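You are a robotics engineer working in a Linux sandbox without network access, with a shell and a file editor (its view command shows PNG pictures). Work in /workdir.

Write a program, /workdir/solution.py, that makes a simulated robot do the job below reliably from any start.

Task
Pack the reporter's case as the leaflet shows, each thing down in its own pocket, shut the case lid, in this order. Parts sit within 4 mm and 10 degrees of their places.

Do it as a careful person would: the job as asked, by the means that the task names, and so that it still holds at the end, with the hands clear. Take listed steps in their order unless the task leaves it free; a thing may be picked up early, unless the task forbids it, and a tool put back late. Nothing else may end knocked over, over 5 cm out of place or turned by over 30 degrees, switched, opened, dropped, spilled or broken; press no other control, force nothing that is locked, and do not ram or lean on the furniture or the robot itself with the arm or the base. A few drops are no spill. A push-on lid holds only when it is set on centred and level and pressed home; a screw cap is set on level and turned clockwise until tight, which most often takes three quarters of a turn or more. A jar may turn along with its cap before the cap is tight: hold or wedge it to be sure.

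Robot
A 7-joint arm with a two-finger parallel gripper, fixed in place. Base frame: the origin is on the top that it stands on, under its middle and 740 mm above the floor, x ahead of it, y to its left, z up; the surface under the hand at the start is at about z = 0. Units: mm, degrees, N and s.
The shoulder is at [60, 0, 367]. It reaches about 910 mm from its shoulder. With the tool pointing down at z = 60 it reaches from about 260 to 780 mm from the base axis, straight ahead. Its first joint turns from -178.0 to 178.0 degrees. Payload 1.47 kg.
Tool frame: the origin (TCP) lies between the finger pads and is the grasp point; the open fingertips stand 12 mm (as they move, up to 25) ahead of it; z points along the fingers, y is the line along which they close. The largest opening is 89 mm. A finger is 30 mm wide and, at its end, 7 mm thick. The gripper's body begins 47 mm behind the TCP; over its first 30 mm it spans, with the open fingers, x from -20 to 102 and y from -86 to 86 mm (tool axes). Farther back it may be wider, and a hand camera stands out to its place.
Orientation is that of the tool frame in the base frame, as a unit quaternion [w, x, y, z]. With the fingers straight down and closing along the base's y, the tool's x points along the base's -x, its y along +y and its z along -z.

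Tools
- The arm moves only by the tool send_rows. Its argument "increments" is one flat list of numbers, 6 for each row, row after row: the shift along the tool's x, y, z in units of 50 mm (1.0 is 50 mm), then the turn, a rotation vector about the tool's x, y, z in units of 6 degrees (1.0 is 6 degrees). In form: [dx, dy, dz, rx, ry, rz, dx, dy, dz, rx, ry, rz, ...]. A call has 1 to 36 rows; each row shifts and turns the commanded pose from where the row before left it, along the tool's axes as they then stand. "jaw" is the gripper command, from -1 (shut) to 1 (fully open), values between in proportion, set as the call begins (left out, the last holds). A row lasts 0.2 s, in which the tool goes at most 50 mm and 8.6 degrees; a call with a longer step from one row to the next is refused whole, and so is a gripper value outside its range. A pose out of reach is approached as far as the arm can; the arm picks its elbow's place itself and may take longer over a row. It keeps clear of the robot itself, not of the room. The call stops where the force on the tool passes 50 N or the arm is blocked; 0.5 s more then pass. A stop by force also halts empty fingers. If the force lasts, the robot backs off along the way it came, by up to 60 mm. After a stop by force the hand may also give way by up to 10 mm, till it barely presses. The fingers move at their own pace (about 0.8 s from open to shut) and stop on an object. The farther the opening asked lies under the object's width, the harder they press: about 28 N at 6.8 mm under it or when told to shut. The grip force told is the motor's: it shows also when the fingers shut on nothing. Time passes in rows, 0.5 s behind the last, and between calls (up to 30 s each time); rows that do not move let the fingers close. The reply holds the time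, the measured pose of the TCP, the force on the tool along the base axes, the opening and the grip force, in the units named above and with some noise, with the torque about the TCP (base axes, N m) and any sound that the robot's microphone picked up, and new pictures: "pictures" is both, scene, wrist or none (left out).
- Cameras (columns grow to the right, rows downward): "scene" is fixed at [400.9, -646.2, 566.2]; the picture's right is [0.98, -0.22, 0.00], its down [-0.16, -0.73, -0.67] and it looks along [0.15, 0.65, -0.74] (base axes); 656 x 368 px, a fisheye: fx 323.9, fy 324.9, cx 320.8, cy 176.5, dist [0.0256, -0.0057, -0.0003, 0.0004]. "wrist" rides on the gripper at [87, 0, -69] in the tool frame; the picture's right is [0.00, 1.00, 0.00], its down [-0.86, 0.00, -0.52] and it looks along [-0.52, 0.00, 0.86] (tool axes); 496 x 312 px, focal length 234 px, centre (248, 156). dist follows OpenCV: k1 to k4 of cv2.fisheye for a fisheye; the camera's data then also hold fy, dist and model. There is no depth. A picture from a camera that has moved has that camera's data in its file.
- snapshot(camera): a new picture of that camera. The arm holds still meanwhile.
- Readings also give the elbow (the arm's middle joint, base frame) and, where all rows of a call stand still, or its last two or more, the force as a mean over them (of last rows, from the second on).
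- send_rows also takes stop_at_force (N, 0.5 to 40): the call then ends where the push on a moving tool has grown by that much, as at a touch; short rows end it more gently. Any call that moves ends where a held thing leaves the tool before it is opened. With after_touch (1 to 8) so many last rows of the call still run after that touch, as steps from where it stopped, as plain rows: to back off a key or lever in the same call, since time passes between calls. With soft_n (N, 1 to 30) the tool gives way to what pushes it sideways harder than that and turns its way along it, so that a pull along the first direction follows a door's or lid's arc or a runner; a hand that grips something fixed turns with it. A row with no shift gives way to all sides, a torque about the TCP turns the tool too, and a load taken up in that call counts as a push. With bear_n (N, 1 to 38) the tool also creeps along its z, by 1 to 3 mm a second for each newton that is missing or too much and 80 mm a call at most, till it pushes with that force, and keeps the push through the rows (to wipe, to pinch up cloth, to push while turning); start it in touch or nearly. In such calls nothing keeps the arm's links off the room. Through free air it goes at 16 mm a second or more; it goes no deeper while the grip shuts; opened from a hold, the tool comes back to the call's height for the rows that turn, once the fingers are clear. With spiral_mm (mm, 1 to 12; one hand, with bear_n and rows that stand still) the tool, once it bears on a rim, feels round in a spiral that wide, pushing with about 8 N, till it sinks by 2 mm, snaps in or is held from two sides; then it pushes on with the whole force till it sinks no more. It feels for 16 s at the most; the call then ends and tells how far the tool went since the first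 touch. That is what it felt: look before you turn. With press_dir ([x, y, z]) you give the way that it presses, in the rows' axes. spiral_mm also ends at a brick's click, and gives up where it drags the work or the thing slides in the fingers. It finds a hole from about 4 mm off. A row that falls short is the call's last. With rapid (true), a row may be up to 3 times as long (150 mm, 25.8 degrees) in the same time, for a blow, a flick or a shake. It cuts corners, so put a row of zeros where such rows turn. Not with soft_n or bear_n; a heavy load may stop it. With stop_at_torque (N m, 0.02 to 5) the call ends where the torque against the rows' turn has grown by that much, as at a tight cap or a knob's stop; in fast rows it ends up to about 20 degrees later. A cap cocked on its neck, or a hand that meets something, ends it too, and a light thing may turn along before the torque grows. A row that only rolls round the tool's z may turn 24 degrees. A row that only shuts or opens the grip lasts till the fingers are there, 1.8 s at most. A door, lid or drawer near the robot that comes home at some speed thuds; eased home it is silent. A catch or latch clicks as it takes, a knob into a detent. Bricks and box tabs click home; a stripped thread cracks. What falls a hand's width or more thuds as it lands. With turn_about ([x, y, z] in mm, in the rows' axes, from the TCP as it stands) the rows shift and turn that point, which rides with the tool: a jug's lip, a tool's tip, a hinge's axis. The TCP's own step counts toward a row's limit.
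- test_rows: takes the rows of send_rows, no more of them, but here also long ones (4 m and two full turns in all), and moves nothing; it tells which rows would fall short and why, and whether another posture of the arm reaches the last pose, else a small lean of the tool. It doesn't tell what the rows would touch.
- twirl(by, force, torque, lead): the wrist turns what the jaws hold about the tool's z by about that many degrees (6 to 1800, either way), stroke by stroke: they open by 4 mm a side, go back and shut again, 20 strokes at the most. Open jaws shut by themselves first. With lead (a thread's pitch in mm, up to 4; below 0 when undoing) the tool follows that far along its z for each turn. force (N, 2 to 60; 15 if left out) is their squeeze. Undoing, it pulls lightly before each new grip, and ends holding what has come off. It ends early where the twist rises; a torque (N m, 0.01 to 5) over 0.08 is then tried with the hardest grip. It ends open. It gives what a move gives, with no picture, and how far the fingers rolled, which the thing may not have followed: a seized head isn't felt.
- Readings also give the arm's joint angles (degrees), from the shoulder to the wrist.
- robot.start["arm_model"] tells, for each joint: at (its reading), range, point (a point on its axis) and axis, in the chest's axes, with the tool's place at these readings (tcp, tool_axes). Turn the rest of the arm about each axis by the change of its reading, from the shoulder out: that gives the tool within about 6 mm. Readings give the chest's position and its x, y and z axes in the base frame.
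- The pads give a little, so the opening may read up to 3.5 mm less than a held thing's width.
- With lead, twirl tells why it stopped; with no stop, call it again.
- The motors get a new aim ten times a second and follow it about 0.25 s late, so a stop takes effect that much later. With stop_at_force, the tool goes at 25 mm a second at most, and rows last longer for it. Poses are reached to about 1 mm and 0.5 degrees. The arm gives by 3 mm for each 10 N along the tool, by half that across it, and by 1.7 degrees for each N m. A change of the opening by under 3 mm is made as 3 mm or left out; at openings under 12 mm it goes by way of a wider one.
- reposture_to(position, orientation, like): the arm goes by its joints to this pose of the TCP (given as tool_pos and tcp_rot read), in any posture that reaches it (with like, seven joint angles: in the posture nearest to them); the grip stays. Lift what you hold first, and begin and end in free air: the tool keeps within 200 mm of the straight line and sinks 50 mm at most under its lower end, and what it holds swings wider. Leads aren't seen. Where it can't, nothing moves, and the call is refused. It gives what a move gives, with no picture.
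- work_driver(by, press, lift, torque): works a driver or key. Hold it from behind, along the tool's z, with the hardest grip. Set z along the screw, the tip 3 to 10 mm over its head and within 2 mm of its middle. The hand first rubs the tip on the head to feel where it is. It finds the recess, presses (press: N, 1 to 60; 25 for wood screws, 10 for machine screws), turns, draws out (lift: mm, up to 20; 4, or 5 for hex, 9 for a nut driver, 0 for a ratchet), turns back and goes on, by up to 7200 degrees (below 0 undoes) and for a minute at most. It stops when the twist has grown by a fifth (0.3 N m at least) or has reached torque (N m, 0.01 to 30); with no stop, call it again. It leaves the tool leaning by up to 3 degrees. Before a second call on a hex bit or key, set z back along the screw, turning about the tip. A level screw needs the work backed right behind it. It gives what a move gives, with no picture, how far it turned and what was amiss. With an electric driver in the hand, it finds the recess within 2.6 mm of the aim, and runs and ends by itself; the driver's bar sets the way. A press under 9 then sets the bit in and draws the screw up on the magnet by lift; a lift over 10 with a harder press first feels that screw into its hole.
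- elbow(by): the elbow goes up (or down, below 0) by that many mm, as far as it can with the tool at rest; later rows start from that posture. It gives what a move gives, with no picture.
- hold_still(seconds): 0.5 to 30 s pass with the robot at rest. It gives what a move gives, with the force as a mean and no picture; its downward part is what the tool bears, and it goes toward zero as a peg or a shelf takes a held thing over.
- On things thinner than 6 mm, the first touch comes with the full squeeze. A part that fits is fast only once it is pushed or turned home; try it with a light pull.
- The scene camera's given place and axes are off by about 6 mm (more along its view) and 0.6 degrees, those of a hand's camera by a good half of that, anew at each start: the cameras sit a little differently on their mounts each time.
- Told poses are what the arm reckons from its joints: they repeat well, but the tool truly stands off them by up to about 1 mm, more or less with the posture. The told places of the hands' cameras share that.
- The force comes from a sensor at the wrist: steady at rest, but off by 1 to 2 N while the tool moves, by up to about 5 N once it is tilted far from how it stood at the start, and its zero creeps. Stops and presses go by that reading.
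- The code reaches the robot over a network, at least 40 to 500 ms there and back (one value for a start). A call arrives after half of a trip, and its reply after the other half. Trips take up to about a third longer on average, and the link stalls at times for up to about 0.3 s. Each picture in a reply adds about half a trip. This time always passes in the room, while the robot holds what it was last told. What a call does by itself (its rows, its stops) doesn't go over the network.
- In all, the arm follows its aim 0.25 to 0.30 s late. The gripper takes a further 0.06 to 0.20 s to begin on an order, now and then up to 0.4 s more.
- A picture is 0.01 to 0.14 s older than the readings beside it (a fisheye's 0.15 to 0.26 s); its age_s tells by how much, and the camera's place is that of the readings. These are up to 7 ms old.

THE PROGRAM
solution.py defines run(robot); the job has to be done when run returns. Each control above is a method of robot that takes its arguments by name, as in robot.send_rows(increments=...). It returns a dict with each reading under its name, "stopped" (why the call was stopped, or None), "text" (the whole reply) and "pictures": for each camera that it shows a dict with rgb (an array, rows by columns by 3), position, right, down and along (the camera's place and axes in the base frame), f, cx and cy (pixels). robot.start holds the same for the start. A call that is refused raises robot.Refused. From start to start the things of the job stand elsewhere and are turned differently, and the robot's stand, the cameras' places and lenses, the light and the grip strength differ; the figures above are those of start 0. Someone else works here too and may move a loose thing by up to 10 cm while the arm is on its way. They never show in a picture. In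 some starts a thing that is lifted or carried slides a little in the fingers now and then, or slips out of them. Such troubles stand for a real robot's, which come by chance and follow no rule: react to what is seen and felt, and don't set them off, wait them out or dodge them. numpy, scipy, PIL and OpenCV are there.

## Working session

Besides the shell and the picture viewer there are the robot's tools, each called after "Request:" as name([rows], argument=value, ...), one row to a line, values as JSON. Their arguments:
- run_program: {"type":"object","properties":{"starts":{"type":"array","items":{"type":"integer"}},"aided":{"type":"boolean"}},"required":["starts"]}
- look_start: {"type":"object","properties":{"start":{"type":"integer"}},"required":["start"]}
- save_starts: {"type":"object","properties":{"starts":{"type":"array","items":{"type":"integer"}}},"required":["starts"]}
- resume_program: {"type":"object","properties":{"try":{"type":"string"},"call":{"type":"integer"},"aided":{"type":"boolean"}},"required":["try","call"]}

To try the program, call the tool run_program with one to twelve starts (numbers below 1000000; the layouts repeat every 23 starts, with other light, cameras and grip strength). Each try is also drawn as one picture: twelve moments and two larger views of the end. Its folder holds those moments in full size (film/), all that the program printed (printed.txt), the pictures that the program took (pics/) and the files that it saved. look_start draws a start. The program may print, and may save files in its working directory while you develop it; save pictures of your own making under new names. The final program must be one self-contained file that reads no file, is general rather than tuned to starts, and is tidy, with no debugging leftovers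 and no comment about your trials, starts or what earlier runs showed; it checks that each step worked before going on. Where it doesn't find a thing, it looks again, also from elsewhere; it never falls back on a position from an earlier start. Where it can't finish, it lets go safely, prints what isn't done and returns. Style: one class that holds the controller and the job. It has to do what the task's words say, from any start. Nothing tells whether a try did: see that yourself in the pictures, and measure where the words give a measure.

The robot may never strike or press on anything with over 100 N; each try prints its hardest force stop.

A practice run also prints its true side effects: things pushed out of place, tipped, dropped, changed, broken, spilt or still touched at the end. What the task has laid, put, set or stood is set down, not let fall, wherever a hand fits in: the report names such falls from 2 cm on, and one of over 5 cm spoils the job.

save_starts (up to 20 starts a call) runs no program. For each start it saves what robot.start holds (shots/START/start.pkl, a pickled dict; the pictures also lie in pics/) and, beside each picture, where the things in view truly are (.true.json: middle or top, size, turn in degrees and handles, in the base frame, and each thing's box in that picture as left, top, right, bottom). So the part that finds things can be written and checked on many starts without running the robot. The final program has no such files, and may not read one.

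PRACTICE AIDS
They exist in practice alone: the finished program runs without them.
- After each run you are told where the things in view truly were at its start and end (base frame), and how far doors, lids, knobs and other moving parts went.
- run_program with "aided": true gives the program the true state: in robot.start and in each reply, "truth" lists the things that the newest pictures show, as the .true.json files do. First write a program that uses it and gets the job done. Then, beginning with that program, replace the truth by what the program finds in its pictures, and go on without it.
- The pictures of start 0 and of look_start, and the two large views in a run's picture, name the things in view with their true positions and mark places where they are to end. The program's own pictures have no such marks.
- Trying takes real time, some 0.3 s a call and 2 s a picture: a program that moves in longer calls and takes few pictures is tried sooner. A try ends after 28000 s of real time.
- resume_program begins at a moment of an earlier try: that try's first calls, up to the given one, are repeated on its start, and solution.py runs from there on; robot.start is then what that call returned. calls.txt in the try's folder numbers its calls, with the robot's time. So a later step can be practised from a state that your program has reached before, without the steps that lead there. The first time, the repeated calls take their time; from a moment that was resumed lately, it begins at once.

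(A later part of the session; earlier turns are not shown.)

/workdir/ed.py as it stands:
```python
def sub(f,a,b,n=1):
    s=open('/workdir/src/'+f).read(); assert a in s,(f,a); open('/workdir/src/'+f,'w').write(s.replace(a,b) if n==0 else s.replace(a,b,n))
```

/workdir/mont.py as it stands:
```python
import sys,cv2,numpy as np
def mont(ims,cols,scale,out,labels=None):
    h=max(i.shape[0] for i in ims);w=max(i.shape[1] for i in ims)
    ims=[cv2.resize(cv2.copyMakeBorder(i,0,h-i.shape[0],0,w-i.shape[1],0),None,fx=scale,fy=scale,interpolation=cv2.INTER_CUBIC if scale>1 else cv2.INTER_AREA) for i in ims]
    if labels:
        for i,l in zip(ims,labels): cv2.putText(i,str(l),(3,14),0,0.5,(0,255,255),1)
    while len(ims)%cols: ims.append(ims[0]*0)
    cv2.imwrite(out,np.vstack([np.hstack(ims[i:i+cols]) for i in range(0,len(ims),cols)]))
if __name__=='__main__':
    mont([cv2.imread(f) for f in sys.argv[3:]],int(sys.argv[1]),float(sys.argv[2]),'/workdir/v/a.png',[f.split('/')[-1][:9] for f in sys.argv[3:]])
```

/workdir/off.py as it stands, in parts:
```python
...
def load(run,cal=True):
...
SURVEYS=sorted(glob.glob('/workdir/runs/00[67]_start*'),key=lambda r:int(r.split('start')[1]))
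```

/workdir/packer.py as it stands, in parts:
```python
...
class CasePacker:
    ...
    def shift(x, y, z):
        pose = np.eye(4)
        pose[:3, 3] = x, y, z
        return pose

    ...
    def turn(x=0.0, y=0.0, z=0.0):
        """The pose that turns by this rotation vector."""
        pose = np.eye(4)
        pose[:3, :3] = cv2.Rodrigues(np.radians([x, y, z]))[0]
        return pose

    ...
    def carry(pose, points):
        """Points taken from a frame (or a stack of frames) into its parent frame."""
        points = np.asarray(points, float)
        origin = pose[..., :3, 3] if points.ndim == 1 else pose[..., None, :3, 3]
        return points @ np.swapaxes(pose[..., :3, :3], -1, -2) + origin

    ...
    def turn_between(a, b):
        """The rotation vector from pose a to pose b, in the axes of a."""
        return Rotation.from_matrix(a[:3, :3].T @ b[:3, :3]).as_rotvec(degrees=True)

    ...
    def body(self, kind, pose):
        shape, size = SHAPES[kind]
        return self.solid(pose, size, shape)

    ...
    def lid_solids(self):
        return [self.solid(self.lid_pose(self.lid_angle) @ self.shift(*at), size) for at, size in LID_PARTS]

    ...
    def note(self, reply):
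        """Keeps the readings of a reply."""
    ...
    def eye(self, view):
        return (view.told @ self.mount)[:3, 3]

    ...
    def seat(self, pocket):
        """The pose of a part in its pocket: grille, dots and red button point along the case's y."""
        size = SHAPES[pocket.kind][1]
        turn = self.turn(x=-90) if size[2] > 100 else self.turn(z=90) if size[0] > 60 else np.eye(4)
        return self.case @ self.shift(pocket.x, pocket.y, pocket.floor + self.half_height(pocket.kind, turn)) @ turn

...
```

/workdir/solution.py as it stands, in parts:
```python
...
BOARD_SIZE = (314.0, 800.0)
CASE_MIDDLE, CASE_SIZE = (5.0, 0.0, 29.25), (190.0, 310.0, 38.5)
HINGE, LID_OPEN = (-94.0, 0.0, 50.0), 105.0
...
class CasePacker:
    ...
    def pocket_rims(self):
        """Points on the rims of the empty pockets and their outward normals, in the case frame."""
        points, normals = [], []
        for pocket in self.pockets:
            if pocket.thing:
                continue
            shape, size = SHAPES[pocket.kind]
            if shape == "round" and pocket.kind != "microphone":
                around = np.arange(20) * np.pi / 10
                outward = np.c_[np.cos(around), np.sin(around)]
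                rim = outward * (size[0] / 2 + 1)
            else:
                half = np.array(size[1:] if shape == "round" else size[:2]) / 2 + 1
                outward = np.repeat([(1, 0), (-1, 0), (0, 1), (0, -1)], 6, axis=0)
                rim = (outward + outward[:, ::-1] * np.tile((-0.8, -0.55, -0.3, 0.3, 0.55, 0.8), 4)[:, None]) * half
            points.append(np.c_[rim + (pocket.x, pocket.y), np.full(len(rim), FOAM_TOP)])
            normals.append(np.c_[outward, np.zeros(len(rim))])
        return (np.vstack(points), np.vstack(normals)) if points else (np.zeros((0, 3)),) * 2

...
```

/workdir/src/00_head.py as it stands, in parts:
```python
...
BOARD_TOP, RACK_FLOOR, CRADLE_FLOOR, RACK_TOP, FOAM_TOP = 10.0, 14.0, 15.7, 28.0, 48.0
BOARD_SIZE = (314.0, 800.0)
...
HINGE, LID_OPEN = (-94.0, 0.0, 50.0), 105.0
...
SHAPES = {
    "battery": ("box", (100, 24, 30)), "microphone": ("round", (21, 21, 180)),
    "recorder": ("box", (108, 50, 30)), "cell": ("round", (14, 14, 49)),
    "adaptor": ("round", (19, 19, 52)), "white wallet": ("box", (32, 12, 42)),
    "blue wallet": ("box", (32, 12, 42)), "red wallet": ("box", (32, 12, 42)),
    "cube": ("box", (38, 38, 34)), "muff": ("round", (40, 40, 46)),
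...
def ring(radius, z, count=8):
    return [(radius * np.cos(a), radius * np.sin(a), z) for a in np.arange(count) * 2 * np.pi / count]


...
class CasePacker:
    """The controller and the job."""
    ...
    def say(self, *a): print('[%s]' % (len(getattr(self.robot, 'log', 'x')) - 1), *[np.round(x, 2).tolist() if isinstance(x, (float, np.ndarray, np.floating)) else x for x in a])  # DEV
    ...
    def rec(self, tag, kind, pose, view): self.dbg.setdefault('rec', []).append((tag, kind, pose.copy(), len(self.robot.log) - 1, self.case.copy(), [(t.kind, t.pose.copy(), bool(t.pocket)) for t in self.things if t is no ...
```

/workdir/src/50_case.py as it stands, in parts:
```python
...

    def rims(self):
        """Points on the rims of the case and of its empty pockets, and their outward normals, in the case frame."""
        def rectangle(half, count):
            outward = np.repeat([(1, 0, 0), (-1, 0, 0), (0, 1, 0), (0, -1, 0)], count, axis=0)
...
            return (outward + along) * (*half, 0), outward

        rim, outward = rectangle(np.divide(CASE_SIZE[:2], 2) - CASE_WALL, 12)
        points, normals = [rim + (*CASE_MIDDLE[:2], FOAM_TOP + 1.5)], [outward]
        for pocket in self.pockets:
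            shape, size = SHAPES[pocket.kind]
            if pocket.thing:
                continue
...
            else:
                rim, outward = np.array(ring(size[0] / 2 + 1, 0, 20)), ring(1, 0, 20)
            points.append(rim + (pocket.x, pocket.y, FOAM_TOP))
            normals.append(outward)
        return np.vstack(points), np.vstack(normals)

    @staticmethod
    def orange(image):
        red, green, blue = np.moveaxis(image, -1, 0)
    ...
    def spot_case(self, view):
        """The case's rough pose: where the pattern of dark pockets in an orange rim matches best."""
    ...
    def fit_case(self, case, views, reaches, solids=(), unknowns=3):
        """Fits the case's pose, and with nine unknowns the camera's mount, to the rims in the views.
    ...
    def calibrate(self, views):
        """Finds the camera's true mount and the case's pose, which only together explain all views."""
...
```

View /workdir/v/a.png

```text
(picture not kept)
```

```bash
cd /workdir && export OMP_NUM_THREADS=1 && python3 - <<'E'
from ed import sub
sub('00_head.py','(190.0, 310.0, 38.5), 4.0','(190.0, 310.0, 38.5), 3.4')
sub('50_case.py','FOAM_TOP + 1)]','FOAM_TOP + 1.5)]')
sub('50_case.py','''            if shape == "round" and pocket.kind != "microphone":
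                rim, outward = np.array(ring(size[0] / 2 + 1, 0, 20)), ring(1, 0, 20)
            else:
                rim, outward = rectangle(np.divide(size[1:] if shape == "round" else size[:2], 2) + 1, 6)
''','''            if max(size) > 60:
                rim, outward = rectangle((size[1] / 2 + 1, max(size) / 2 + 1), 12)
            elif shape == "box":
                rim, outward = rectangle((size[0] / 2 + 1, size[1] / 2 + 1), 6)
            else:
                rim, outward = np.array(ring(size[0] / 2 + 1, 0, 20)), ring(1, 0, 20)
''')
sub('50_case.py','np.linspace(-0.82, 0.82, count)','np.linspace(-1, 1, count) * (1 - 1 / count)')
E
cat > t_x.py <<'E'
from off import *
r='runs/008_start3'
p,V,T=load(r);R={x[3]:x for x in pickle.load(open(r+'/rec.pkl','rb'))}
c0=p.case.copy();m0=p.mount.copy()
p.calibrate(V[:4]);print(c0[:3,3],m0[:3,3])
V={v.i:v for v in V}
full=p.rims
for i,x in R.items():
    if x[0] not in('hover','high'):continue
    v=V[i];p.note(p.log[i][2])
    so=[p.body(k,q) for k,q,_ in x[5]]+[p.body(x[1],x[2])]
    for pk in p.pockets: pk.thing=any(inp and norm(q[:3,3]-p.seat(pk)[:3,3])<5 for k,q,inp in x[5]) or None
    at=p.carry(inv(p.case),x[2][:3,3]);s='%3d %5s %-12s'%(i,x[0],x[1])
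    for sel,u in((slice(48,None),3),(slice(0,48),3),(slice(None),3),(slice(None),4)):
        p.rims=lambda:[a[sel] for a in full()]
        c,_,sh,n=p.fit_case(p.case,[v],(4,3,2,2),so,u)
        d=v.tool[:3,:3].T@(p.carry(c,at)-p.carry(p.case,at))
        s+=' | %5.1f %5.1f %5.1f %4.1f %.2f %3d'%(*d,p.turn_between(p.case,c)[2],sh,n)
    if x[0]=='high' or i<100 or i>570: print(s)
for r in SURVEYS:
    p,V,T=load(r);c0=p.case;p.mount=np.eye(4)
    c,_,sh,n=p.fit_case(p.spot_case(V[0]),V[:1],(4,3,2,2));p.case=c;print(r[-7:],round(sh,2),n,end=' ');p.calibrate(V[:4]);pickle.dump((p.case,p.mount),open(r+'/cal2.pkl','wb'))
E
python3 t_x.py
```

```text
[0] case [384.81, -235.04] -0.16 mount [0.8, -0.55, 6.78] [0.09, -0.38, 0.3] 0.94 4
[ 384.71920077 -234.59217399    0.        ] [ 0.85916443 -0.86955113  6.9290045 ]
 52  high battery      |   0.3   0.1   0.0 -0.0 0.97 111 |   0.7  -0.9  -0.0  0.6 0.62  15 |   0.3   0.1   0.0  0.0 0.82 114 |   0.4   0.1  -0.3 -0.0 0.81 111
 55 hover battery      |   0.3   0.1   0.0 -0.0 0.96  81 |   0.4  -0.4  -0.0  0.5 0.64  14 |   0.3   0.1   0.0 -0.0 0.78  83 |   0.3   0.1   0.0 -0.0 0.78  83
 71  high microphone   |  -0.1   0.5   0.0 -0.2 1.00  99 |   0.0   0.0   0.0  0.0 0.00   0 |  -0.1   0.5   0.0 -0.2 0.92 100 |  -0.5   0.1   0.5 -0.1 0.94 102
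 76 hover microphone   |  -1.0  -0.1   0.0 -0.3 1.00  55 |   0.0   0.0   0.0  0.0 0.00   0 |  -1.0  -0.1   0.0 -0.3 0.90  56 |   0.1   0.6  -0.8 -0.2 0.92  57
 92  high recorder     |   0.2   0.1   0.0 -0.1 1.00  14 |   1.1   2.1   0.1 -0.1 0.89  16 |   0.2   0.7   0.0  0.5 0.72  23 |   0.4   0.6  -0.6  0.4 0.78  25
 97 hover recorder     |   0.1   0.2   0.0 -0.1 1.00  12 |   0.8   1.0   0.1 -0.0 0.85  11 |   0.1   1.3   0.0  0.4 0.76  19 |  -0.2   0.8   1.4  0.4 0.84  21
113  high cell         |   0.2  -0.3   0.0  0.0 1.00 160 |   0.6  -1.2   0.0 -0.2 0.69  11 |   0.1  -0.3   0.0  0.0 0.93 163 |   0.1  -0.3   0.1  0.0 0.93 163
134  high cell         |   0.3  -0.2   0.0 -0.0 0.98 217 |  -0.9  -2.1  -0.0 -0.1 1.00  23 |   0.2  -0.2   0.0 -0.0 0.91 220 |   0.1  -0.1   0.3  0.0 0.91 222
344  high adaptor      |  -0.6   0.5   0.1 -0.3 1.00 203 |   2.4   1.5  -0.3  0.5 0.67  14 |  -0.6   0.5   0.1 -0.3 0.93 207 |  -0.6   0.5  -0.1 -0.3 0.92 205
363  high adaptor      |  -0.3  -0.1   0.0 -0.4 0.99 217 |  -0.3   1.4   0.0 -0.3 0.94  32 |  -0.3  -0.1   0.0 -0.3 0.93 236 |  -0.2  -0.1  -0.1 -0.3 0.93 236
379  high adaptor      |  -0.3   0.0   0.1 -0.4 0.99 188 |  -0.4   1.8   0.1 -0.4 1.00  35 |  -0.3   0.0   0.1 -0.4 0.94 208 |  -0.3   0.0   0.1 -0.4 0.94 208
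398  high white wallet |   0.7   0.2   0.2 -0.3 0.99 142 |   0.9  -0.3   0.2  0.5 0.67  12 |   0.7   0.2   0.2 -0.3 0.90 145 |   0.7   0.2   0.2 -0.3 0.90 145
417  high blue wallet  |  -0.1  -0.2   0.0 -0.3 0.93  97 |  -0.2   1.2   0.0 -0.4 0.97  29 |  -0.2  -0.1   0.0 -0.3 0.85 114 |  -0.2  -0.1   0.2 -0.3 0.85 114
438  high red wallet   |  -0.1  -0.3   0.0 -0.3 0.90  86 |  -0.3   1.1   0.0 -0.5 1.00  18 |  -0.1  -0.2   0.0 -0.4 0.83  95 |  -0.1  -0.2   0.1 -0.4 0.83  95
459  high cube         |   0.2  -0.1   0.0 -0.3 1.00  72 |   0.0   0.0   0.0  0.0 0.00   0 |   0.2  -0.2   0.0 -0.3 0.98  79 |   0.3  -0.1  -0.3 -0.3 0.90  73
578  high pod          |   0.2  -0.5  -0.0 -0.4 0.92  44 |   0.0   0.0   0.0  0.0 0.00   0 |   0.2  -0.5  -0.0 -0.5 0.75  44 |   0.1  -0.5   0.1 -0.4 0.75  44
583 hover pod          |   0.2  -0.3  -0.0 -0.4 0.91  40 |   0.0   0.0   0.0  0.0 0.00   0 |   0.2  -0.3  -0.0 -0.5 0.74  40 |   0.2  -0.3  -0.2 -0.5 0.74  40
599  high tape         |   0.8  -0.4  -0.2 -0.4 0.85  33 |   0.0   0.0   0.0  0.0 0.00   0 |   0.8  -0.5  -0.2 -0.4 0.76  35 |   0.5  -0.0   0.5 -0.3 0.83  38
604 hover tape         |   0.3  -0.4  -0.1 -0.4 0.86  24 |   0.0   0.0   0.0  0.0 0.00   0 |   0.3  -0.3  -0.1 -0.4 0.80  28 |  -0.1  -0.0   0.8 -0.2 0.85  29
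_start0 0.63 308 [0] case [384.84, -234.79] 0.05 mount [0.09, -4.51, -7.52] [-0.14, -0.36, -0.11] 0.85 4
_start1 0.98 443 [0] case [384.48, -235.05] -0.19 mount [-2.57, -0.41, 1.77] [-0.13, 0.02, 0.29] 0.94 4
_start2 0.72 276 [0] case [334.99, 384.79] 89.92 mount [-0.76, -2.9, -3.27] [-0.01, -0.08, 0.19] 0.82 4
_start3 0.86 419 [0] case [384.75, -234.96] -0.29 mount [1.11, -0.67, 6.73] [0.06, -0.42, 0.37] 0.95 4
_start4 0.99 483 [0] case [438.95, 106.2] 45.15 mount [-0.45, -1.04, -0.51] [0.03, 0.32, -0.3] 0.94 4
_start5 0.86 420 [0] case [335.04, 384.46] 90.05 mount [-0.26, 0.78, -2.88] [-0.25, -0.01, -0.25] 0.95 4
_start9 0.7 330 [0] case [473.53, 141.83] 45.09 mount [0.15, 0.66, -1.35] [-0.12, 0.55, -0.2] 0.87 4
start10 0.99 459 [0] case [544.31, 70.73] 44.91 mount [0.23, -1.16, -0.27] [0.14, -0.21, 0.05] 0.96 4
start11 0.66 293 [0] case [474.11, 70.89] 45.0 mount [1.23, 1.83, -5.29] [-0.02, 0.07, -0.07] 0.88 4
start12 0.99 481 [0] case [335.17, 384.85] 89.99 mount [3.32, -1.26, 3.77] [-0.06, -0.09, 0.16] 0.94 4
start16 0.88 409 [0] case [473.94, 141.42] 45.14 mount [-1.17, -2.79, -0.9] [-0.02, -0.07, -0.36] 0.92 4
start18 0.73 356 [0] case [385.33, -235.23] 0.04 mount [1.93, 2.66, -1.57] [-0.63, 0.07, 0.09] 0.89 4
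start20 0.97 473 [0] case [474.11, 141.33] 44.72 mount [-3.99, -1.51, 0.4] [-0.08, -0.17, 0.32] 0.94 4
```

```bash
cd /workdir && export OMP_NUM_THREADS=1 && python3 - <<'E'
from ed import sub
sub('00_head.py','CASE_MIDDLE, CASE_SIZE, CASE_WALL = (5.0, 0.0, 29.25), (190.0, 310.0, 38.5), 3.4','CASE_MIDDLE, CASE_SIZE = (5.0, 0.0, 29.25), (190.0, 310.0, 38.5)')
s=open('src/50_case.py').read()
a=s.index('    def rims'); b=s.index('    @staticmethod\n    def orange')
s=s[:a]+'''    def rims(self):
        """Points on the rims of the empty pockets and their outward normals, in the case frame."""
        points, normals = [np.zeros((0, 3))], [np.zeros((0, 3))]
        for pocket in self.pockets:
            shape, size = SHAPES[pocket.kind]
            if pocket.thing:
                continue
            if shape == "round" and max(size) < 60:
                rim, outward = np.array(ring(size[0] / 2 + 1, 0, 20)), ring(1, 0, 20)
            else:
                sides, count = ((size[1], max(size), 0), 12) if max(size) > 60 else (size, 6)
                outward = np.repeat([(1, 0, 0), (-1, 0, 0), (0, 1, 0), (0, -1, 0)], count, axis=0)
                along = outward[:, (1, 0, 2)] * np.tile(np.linspace(-1, 1, count) * (1 - 1 / count), 4)[:, None]
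                rim = (outward + along) * (np.divide(sides, 2) + 1)
            points.append(rim + (pocket.x, pocket.y, FOAM_TOP))
            normals.append(outward)
        return np.vstack(points), np.vstack(normals)

'''+s[b:]
open('src/50_case.py','w').write(s)
E
cat > t_cal.py <<'E'
from off import *
for r in SURVEYS:
    p,V,T=load(r);c0=p.case;p.mount=np.eye(4)
    c,_,sh,n=p.fit_case(p.spot_case(V[0]),V[:1],(4,3,2,2));p.case=c;print(r[-7:],round(sh,2),n,end=' ');p.calibrate(V[:4]);pickle.dump((p.case,p.mount),open(r+'/cal2.pkl','wb'))
    c,m,sh,n=p.fit_case(p.case,V,(3,2,2),p.lid_solids(),9);p.say('             all',c[:2,3],p.turn_between(np.eye(4),c)[2],m[:3,3],p.turn_between(np.eye(4),m),sh)
E
python3 t_cal.py
```

```text
_start0 0.67 294 [0] case [384.92, -234.69] 0.02 mount [0.14, -4.46, -7.44] [-0.13, -0.38, -0.08] 0.86 4
[0]              all [384.96, -234.58] 0.05 [-0.18, -4.5, -7.22] [-0.13, -0.35, -0.11] 0.84
_start1 0.98 406 [0] case [384.5, -235.02] -0.21 mount [-2.52, -0.48, 1.81] [-0.15, 0.01, 0.3] 0.98 4
[0]              all [384.63, -234.98] -0.02 [-3.05, 0.01, 2.13] [0.03, 0.1, 0.14] 0.98
_start2 0.78 274 [0] case [334.94, 384.83] 89.94 mount [-0.89, -2.98, -3.17] [-0.03, -0.05, 0.17] 0.85 4
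[0]              all [334.77, 384.84] 90.0 [-1.08, -2.84, -2.78] [0.01, -0.03, 0.11] 0.9
_start3 0.89 391 [0] case [384.76, -234.93] -0.29 mount [1.1, -0.66, 6.77] [0.07, -0.42, 0.35] 0.99 4
[0]              all [384.73, -235.05] -0.08 [0.52, -0.34, 6.85] [0.16, -0.3, 0.16] 0.99
_start4 0.99 436 [0] case [438.95, 106.25] 45.12 mount [-0.35, -1.1, -0.46] [0.02, 0.3, -0.28] 0.98 4
[0]              all [438.9, 106.24] 45.02 [-0.13, -1.22, -0.43] [-0.03, 0.25, -0.17] 0.97
_start5 0.92 404 [0] case [335.0, 384.49] 90.05 mount [-0.29, 0.8, -2.81] [-0.24, 0.0, -0.26] 0.98 4
[0]              all [334.91, 384.51] 90.01 [0.06, 0.81, -2.57] [-0.23, -0.09, -0.25] 0.99
_start9 0.73 312 [0] case [473.51, 141.87] 45.08 mount [0.17, 0.65, -1.31] [-0.12, 0.54, -0.2] 0.9 4
[0]              all [473.54, 141.89] 45.03 [0.55, 1.06, -1.16] [-0.0, 0.46, -0.16] 0.93
start10 0.99 417 [0] case [544.31, 70.74] 44.89 mount [0.26, -1.16, -0.22] [0.14, -0.21, 0.06] 0.98 4
[0]              all [544.32, 70.79] 45.02 [0.0, -0.91, -0.16] [0.21, -0.16, -0.06] 0.99
start11 0.69 282 [0] case [474.1, 70.97] 44.96 mount [1.3, 1.83, -5.19] [-0.02, 0.06, -0.05] 0.9 4
[0]              all [474.12, 71.01] 44.99 [1.3, 1.71, -4.93] [-0.04, 0.06, -0.09] 0.87
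start12 0.99 436 [0] case [335.15, 384.86] 89.98 mount [3.32, -1.31, 3.83] [-0.08, -0.09, 0.16] 0.97 4
[0]              all [335.14, 384.95] 90.01 [3.26, -1.45, 4.04] [-0.09, -0.09, 0.15] 0.97
start16 0.92 388 [0] case [473.94, 141.46] 45.15 mount [-1.21, -2.82, -0.82] [-0.03, -0.06, -0.37] 0.95 4
[0]              all [473.92, 141.48] 45.04 [-1.01, -2.54, -0.76] [0.04, -0.09, -0.29] 0.97
start18 0.76 336 [0] case [385.37, -235.2] 0.02 mount [1.99, 2.65, -1.54] [-0.63, 0.06, 0.09] 0.94 4
[0]              all [385.34, -235.12] -0.05 [1.85, 2.95, -1.44] [-0.54, 0.08, 0.18] 0.96
start20 0.98 430 [0] case [474.11, 141.38] 44.74 mount [-4.04, -1.57, 0.46] [-0.09, -0.16, 0.31] 0.98 4
[0]              all [473.93, 141.46] 44.99 [-5.32, -1.82, 0.28] [-0.15, 0.09, 0.15] 0.97
```

```bash
cd /workdir && export OMP_NUM_THREADS=1 && cat > t_trk.py <<'E'
from off import *
import sys
r=glob.glob('runs/'+sys.argv[1]+'*')[0]
log=pickle.load(open(r+'/log.pkl','rb'));p=CasePacker(Record(start=log[0][2]))
aim=p.tool.copy()
rng=[range(int(a.split('-')[0]),int(a.split('-')[-1])+1) for a in sys.argv[2:]]
for i,(n,kw,rep) in enumerate(log[1:],1):
    a0=aim
    if n=='reposture_to':
        w,x,y,z=kw['orientation'];aim=p.shift(*kw['position']);aim[:3,:3]=Rotation.from_quat([x,y,z,w]).as_matrix()
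    elif n=='send_rows':
        for row in np.reshape(kw['increments'],(-1,6)): aim=aim@p.shift(*row[:3]*50)@p.turn(*row[3:]*6)
    p.note(rep)
    if any(i in q for q in rng): print(i,n[:4],'%.1f'%rep['time'],'move',(aim-a0)[:3,3].round(1),'err',(p.tool-aim)[:3,3].round(1),p.turn_between(aim,p.tool).round(1),rep['contact_force'],rep['grip_width'],{k:v for k,v in kw.items() if k not in('increments','position','orientation','like')},'STOP' if rep['stopped'] else '')
    if rep['stopped']: aim=p.tool.copy()
E
python3 t_trk.py 008 42-58 112-141 396-403 458-466; python3 -c "
import pickle
l=pickle.load(open('/workdir/runs/008_start3/log.pkl','rb'));print(l[56][2]['text'])"
```

```text
42 repo 113.1 move [  43.3 -164.9 -137.1] err [-0.3  0.3 -0.2] [ 0.   0.2 -0.1] [0.7, 0.1, -1.0] 34.0 {} 
43 send 114.0 move [-0.  0.  0.] err [-0.2  0.5  0. ] [ 0.   0.2 -0. ] [0.5, 0.1, -1.0] 34.0 {'pictures': 'wrist'} 
44 send 115.1 move [-0.1  0.4  0. ] err [-0.2  0.1 -0.1] [ 0.   0.2 -0.1] [0.5, 0.2, -1.1] 34.0 {} 
45 send 117.8 move [  0.   0. -48.] err [ 0.2 -0.7 -0.2] [ 0.   0.2 -0.1] [0.3, 0.0, -1.1] 34.0 {'stop_at_force': 5.0} 
46 send 118.7 move [-0.2  0.7  0.2] err [-0.3  0.2 -0.2] [ 0.   0.3 -0.3] [0.3, 0.3, -1.1] 34.0 {} 
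47 send 119.6 move [ 0.6 -0.8  0.1] err [-0.3 -0.1 -0.1] [-0.2  0.1  0.2] [0.4, 0.4, -1.1] 34.0 {} 
48 send 120.5 move [-0.   0.3 -0.1] err [0.4 0.5 0.1] [ 0.2 -0.1  0. ] [0.3, 0.2, -1.2] 34.0 {} 
49 send 121.8 move [-0.  0.  0.] err [-0.4  0.2  0.3] [ 0.2 -0.   0. ] [-0.2, 1.8, 0.5] 23.9 {'jaw': -1.0} 
50 send 123.9 move [ 0.   0.  77.8] err [0.1 0.7 0.9] [0.2 0.1 0. ] [0.4, -0.1, -2.3] 23.9 {} 
51 repo 126.0 move [  7.5 258.1   0.1] err [-0.4 -0.   0.1] [-0.2 -0.1 -0.1] [0.3, 0.1, -2.5] 23.9 {} 
52 send 126.8 move [ 0. -0.  0.] err [ 0.1 -0.2  0.2] [-0.2 -0.1 -0.1] [0.4, 0.2, -2.4] 23.9 {'pictures': 'wrist'} 
53 send 128.2 move [  0.  -0. -33.] err [ 0.3 -0.1 -0.1] [-0.2  0.  -0. ] [0.3, 0.1, -2.1] 23.9 {} 
54 send 129.1 move [-0.3  0.1  0.1] err [ 0.2  0.1 -0.1] [-0.4 -0.1 -0.1] [0.2, 0.2, -2.1] 23.9 {} 
55 send 130.1 move [ 0.  0. -0.] err [ 0.2  0.1 -0.1] [-0.4 -0.1 -0.1] [0.3, 0.3, -2.0] 23.9 {'pictures': 'wrist'} 
56 send 132.1 move [  0.3  -0.1 -33.1] err [-0.1  0.3 12.3] [-0.2 -0.1 -0.1] [0.8, 0.1, -1.4] 23.9 {'stop_at_force': 5.0} STOP
57 send 133.7 move [0. 0. 0.] err [0. 0. 0.] [0. 0. 0.] [0.5, 0.2, -0.7] 28.4 {'jaw': -0.3707865168539326} 
58 send 135.2 move [ 0.2 -0.1 48. ] err [-0.3  0.1  0.1] [0. 0. 0.] [0.4, 0.3, -0.9] 28.4 {} 
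112 repo 221.3 move [140.7 297.6   0.3] err [ 0.1 -0.1 -0.3] [ 0.3 -0.  -0.2] [0.1, 0.1, -1.5] 13.7 {} 
113 send 222.2 move [0. 0. 0.] err [ 0.1 -0.4 -0.2] [ 0.3 -0.  -0.2] [0.0, 0.2, -1.5] 13.7 {'pictures': 'wrist'} 
114 send 223.6 move [  0.   0. -33.] err [-0.2  0.1 -0.6] [ 0.1  0.  -0.2] [0.0, 0.2, -1.3] 13.7 {} 
115 send 224.5 move [ 0.2 -0.1  0.6] err [-0.6  0.2  0.1] [0.2 0.1 0. ] [-0.3, 0.3, -1.5] 13.7 {} 
116 send 225.4 move [ 0.4 -0.  -0.8] err [-0.2 -0.4 -0.7] [-0.3  0.  -0.2] [-0.1, 0.2, -1.4] 13.7 {} 
117 send 226.3 move [-0.4  0.6  0.8] err [-0.2 -0.  -0.1] [-0.2  0.1 -0.1] [0.2, 0.1, -1.6] 13.7 {} 
118 send 227.2 move [-0. -0.  0.] err [-0.1 -0.  -0.1] [-0.2  0.1  0. ] [0.3, 0.1, -1.6] 13.7 {'pictures': 'wrist'} 
119 send 229.9 move [ -0.2  -0.4 -47.7] err [-0.1  0.2 10.5] [ 0.2 -0.1  0.3] [0.5, 0.1, -1.1] 13.7 {'stop_at_force': 5.0} STOP
120 send 231.5 move [-0.  0.  0.] err [-0.1  0.   0. ] [0. 0. 0.] [0.2, 0.1, -0.9] 18.0 {'jaw': -0.5955056179775281} 
121 send 233.0 move [-0.1  0.  48. ] err [-0.1  0.4 -0.1] [ 0.1  0.  -0. ] [0.6, 0.1, -1.2] 18.0 {} 
122 send 233.9 move [-0.  0.  0.] err [0.2 0.3 0.1] [0. 0. 0.] [0.5, 0.3, -1.3] 18.0 {'pictures': 'wrist'} 
123 send 236.2 move [-0.  0.  0.] err [0.1 0.3 0. ] [0. 0. 0.] [0.4, 0.2, -1.0] 23.9 {'jaw': -0.4606741573033708} 
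124 repo 240.0 move [   0.4 -200.5   -8.5] err [-0.5  0.2  0.1] [-0.  -0.1  0. ] [0.1, 0.4, -1.1] 23.9 {} 
125 send 240.9 move [0. 0. 0.] err [-0.3  0.3  0.1] [-0.  -0.1  0.2] [0.0, 0.4, -0.9] 23.9 {'pictures': 'wrist'} 
126 send 242.0 move [-0.3 -0.4 -0. ] err [-0.   0.8  0.1] [-0.  -0.1  0.2] [0.0, 0.5, -1.0] 23.9 {} 
127 send 244.7 move [  0.   0. -48.] err [ 0.1  0.8 -0.1] [-0.  -0.1  0.2] [0.3, 0.3, -1.2] 23.9 {'stop_at_force': 5.0} 
128 send 245.6 move [-0.1 -0.8  0.1] err [-0.2  0.   0. ] [-0.  -0.2  0.3] [0.5, 0.2, -0.8] 23.9 {} 
129 send 246.5 move [ 0.3  0.7 -0.2] err [ 0.3 -0.  -0.1] [ 0.  -0.3 -0.1] [0.4, 0.4, -0.8] 23.9 {} 
130 send 247.4 move [-0.6  0.   0.1] err [-0.3  0.3 -0.3] [ 0.2  0.1 -0.1] [0.0, -0.2, -1.2] 23.9 {} 
131 send 248.7 move [-0.  0.  0.] err [-0.3  0.2 -0.2] [ 0.2  0.1 -0.1] [0.0, -0.1, -0.9] 14.0 {'jaw': -1.0} 
132 send 250.6 move [ 0.   0.  78.2] err [-0.5  0.  -1. ] [ 0.2 -0.   0. ] [0.0, 0.0, -0.7] 14.0 {} 
133 repo 255.6 move [ 30.4 200.5  -0.3] err [-0.2 -0.7 -0. ] [0.  0.1 0.1] [0.2, 0.0, -1.7] 14.0 {} 
134 send 256.5 move [0. 0. 0.] err [-0.1 -0.8 -0.1] [0.  0.1 0. ] [0.2, 0.0, -1.8] 14.0 {'pictures': 'wrist'} 
135 send 257.9 move [  0.  -0. -33.] err [-0.2 -0.2 -0. ] [0.  0.1 0. ] [0.2, 0.1, -1.4] 14.0 {} 
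136 send 258.8 move [0.2 0.2 0. ] err [-0.3 -0.3  0.1] [0.  0.2 0. ] [0.1, 0.1, -1.3] 14.0 {} 
137 send 259.7 move [ 0.1  0.2 -0.2] err [-0.4 -0.5  0.2] [0.  0.3 0.1] [0.3, 0.1, -1.5] 14.0 {} 
138 send 260.6 move [0. 0. 0.] err [-0.4 -0.5  0.2] [0.  0.3 0.1] [0.2, 0.1, -1.4] 14.0 {'pictures': 'wrist'} 
139 send 263.3 move [ -0.3  -0.3 -46.9] err [0.8 0.4 9.8] [0.1 0.1 0. ] [0.6, -0.3, -0.4] 14.0 {'stop_at_force': 5.0} STOP
140 send 264.4 move [0. 0. 0.] err [-0.1 -0.  -0.1] [0. 0. 0.] [0.4, 0.1, -0.8] 18.0 {'jaw': -0.5955056179775281} 
141 send 265.9 move [ 0.1  0.1 48. ] err [-1.2  0.1 -0.1] [0. 0. 0.] [0.2, 0.5, -1.1] 18.0 {} 
396 send 697.6 move [ 0.  -0.  77.6] err [-0.   0.1  0.2] [-0.   0.1 -0.1] [0.0, 0.3, -1.3] 12.1 {} 
397 repo 700.2 move [ 163.1 -270.     0.4] err [ 0.2  1.  -0.3] [ 0.1 -0.1  0.1] [0.3, 0.3, -0.9] 12.1 {} 
398 send 701.9 move [-0.  0.  0.] err [-0.3 -0.3 -0.4] [ 0.1 -0.1  0.1] [0.2, -0.1, -1.1] 12.1 {'pictures': 'wrist'} 
399 send 703.2 move [  0.   0. -33.] err [-0.1 -0.1 -0.3] [0.1 0.1 0.1] [0.4, 0.3, -1.2] 12.1 {} 
400 send 704.1 move [0.1 0.1 0.3] err [-0.  -0.3 -0.2] [ 0.3 -0.   0.1] [0.3, 0.3, -1.1] 12.1 {} 
401 send 705.0 move [0. 0. 0.] err [-0.  -0.3 -0.3] [ 0.3 -0.   0.1] [0.2, 0.4, -1.0] 12.1 {'pictures': 'wrist'} 
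402 send 706.4 move [ -0.1  -0.1 -41.3] err [-0.2 -0.  36.9] [ 0.1 -0.1  0.1] [0.2, -0.1, -0.4] 12.1 {'stop_at_force': 5.0} STOP
403 send 707.5 move [ 0. -0.  0.] err [-0.1  0.1 -0.2] [0. 0. 0.] [0.2, 0.1, -1.2] 16.0 {'jaw': -0.6404494382022472} 
458 repo 789.7 move [ -55.2 -200.7   -0. ] err [-0.7  0.3 -0.3] [0.3 0.1 0. ] [0.4, 0.0, -0.7] 38.0 {} 
459 send 790.6 move [0. 0. 0.] err [-0.  -0.8 -0.2] [ 0.3  0.1 -0.1] [0.4, -0.1, -0.5] 38.0 {'pictures': 'wrist'} 
460 send 792.0 move [  0.   0. -33.] err [ 0.4  0.4 -0.1] [-0.  -0.2 -0.1] [0.1, -0.3, -0.8] 38.0 {} 
461 send 792.9 move [-0.4 -0.4  0.1] err [-0.7  0.  -0. ] [ 0.2  0.1 -0.2] [-0.1, -0.1, -0.9] 38.0 {} 
462 send 793.8 move [ 1.   0.4 -0.1] err [-0.1  0.4 -0.2] [ 0.2 -0.1 -0.2] [0.2, -0.1, -1.0] 38.0 {} 
463 send 794.7 move [-0.6 -0.3  0.2] err [-0.   0.2 -0.3] [-0.2 -0.1  0. ] [1.1, -0.1, -0.6] 38.0 {} 
464 send 795.6 move [-0.  0.  0.] err [-0.1 -0.  -0.3] [-0.  -0.1 -0.1] [0.1, 0.0, -0.8] 38.0 {'pictures': 'wrist'} 
465 send 797.9 move [ -0.1   0.4 -35.2] err [ 0.6 -0.4 12. ] [-0.2  0.   0.2] [0.6, -0.4, -0.7] 38.0 {'stop_at_force': 5.0} STOP
466 send 799.1 move [-0.  0.  0.] err [ 0.  -0.  -0.1] [0. 0. 0.] [0.4, -0.2, -0.7] 41.9 {'jaw': -0.0561797752808989} 
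time: 132.1
tool_pos: [381.3, -320.3, 80.4]
tcp_rot: [-0.001, -0.707, 0.708, 0.002]
contact_force: [0.8, 0.1, -1.4]
torque: [-0.05, 0.07, -0.01]
grip_width: 23.9
grip_force: 27.9
joint angles: [-43.3, 24.9, -1.4, 131.6, 1.3, 23.7, 44.3]
elbow: [184.1, -118.1, 610.8]
joints allow a turn about the tool's z of: [170.0, -260.0]
chest position: [-0.0, 0.1, 366.9]
chest axes: [[1.0, 0.0, 0.0], [0.0, 1.0, 0.0], [0.0, 0.0, 1.0]]
stopped in row 6: the force on the tool changed by as much as was asked; the commanded pose now lies on the row's line, as far along as the tool got
```

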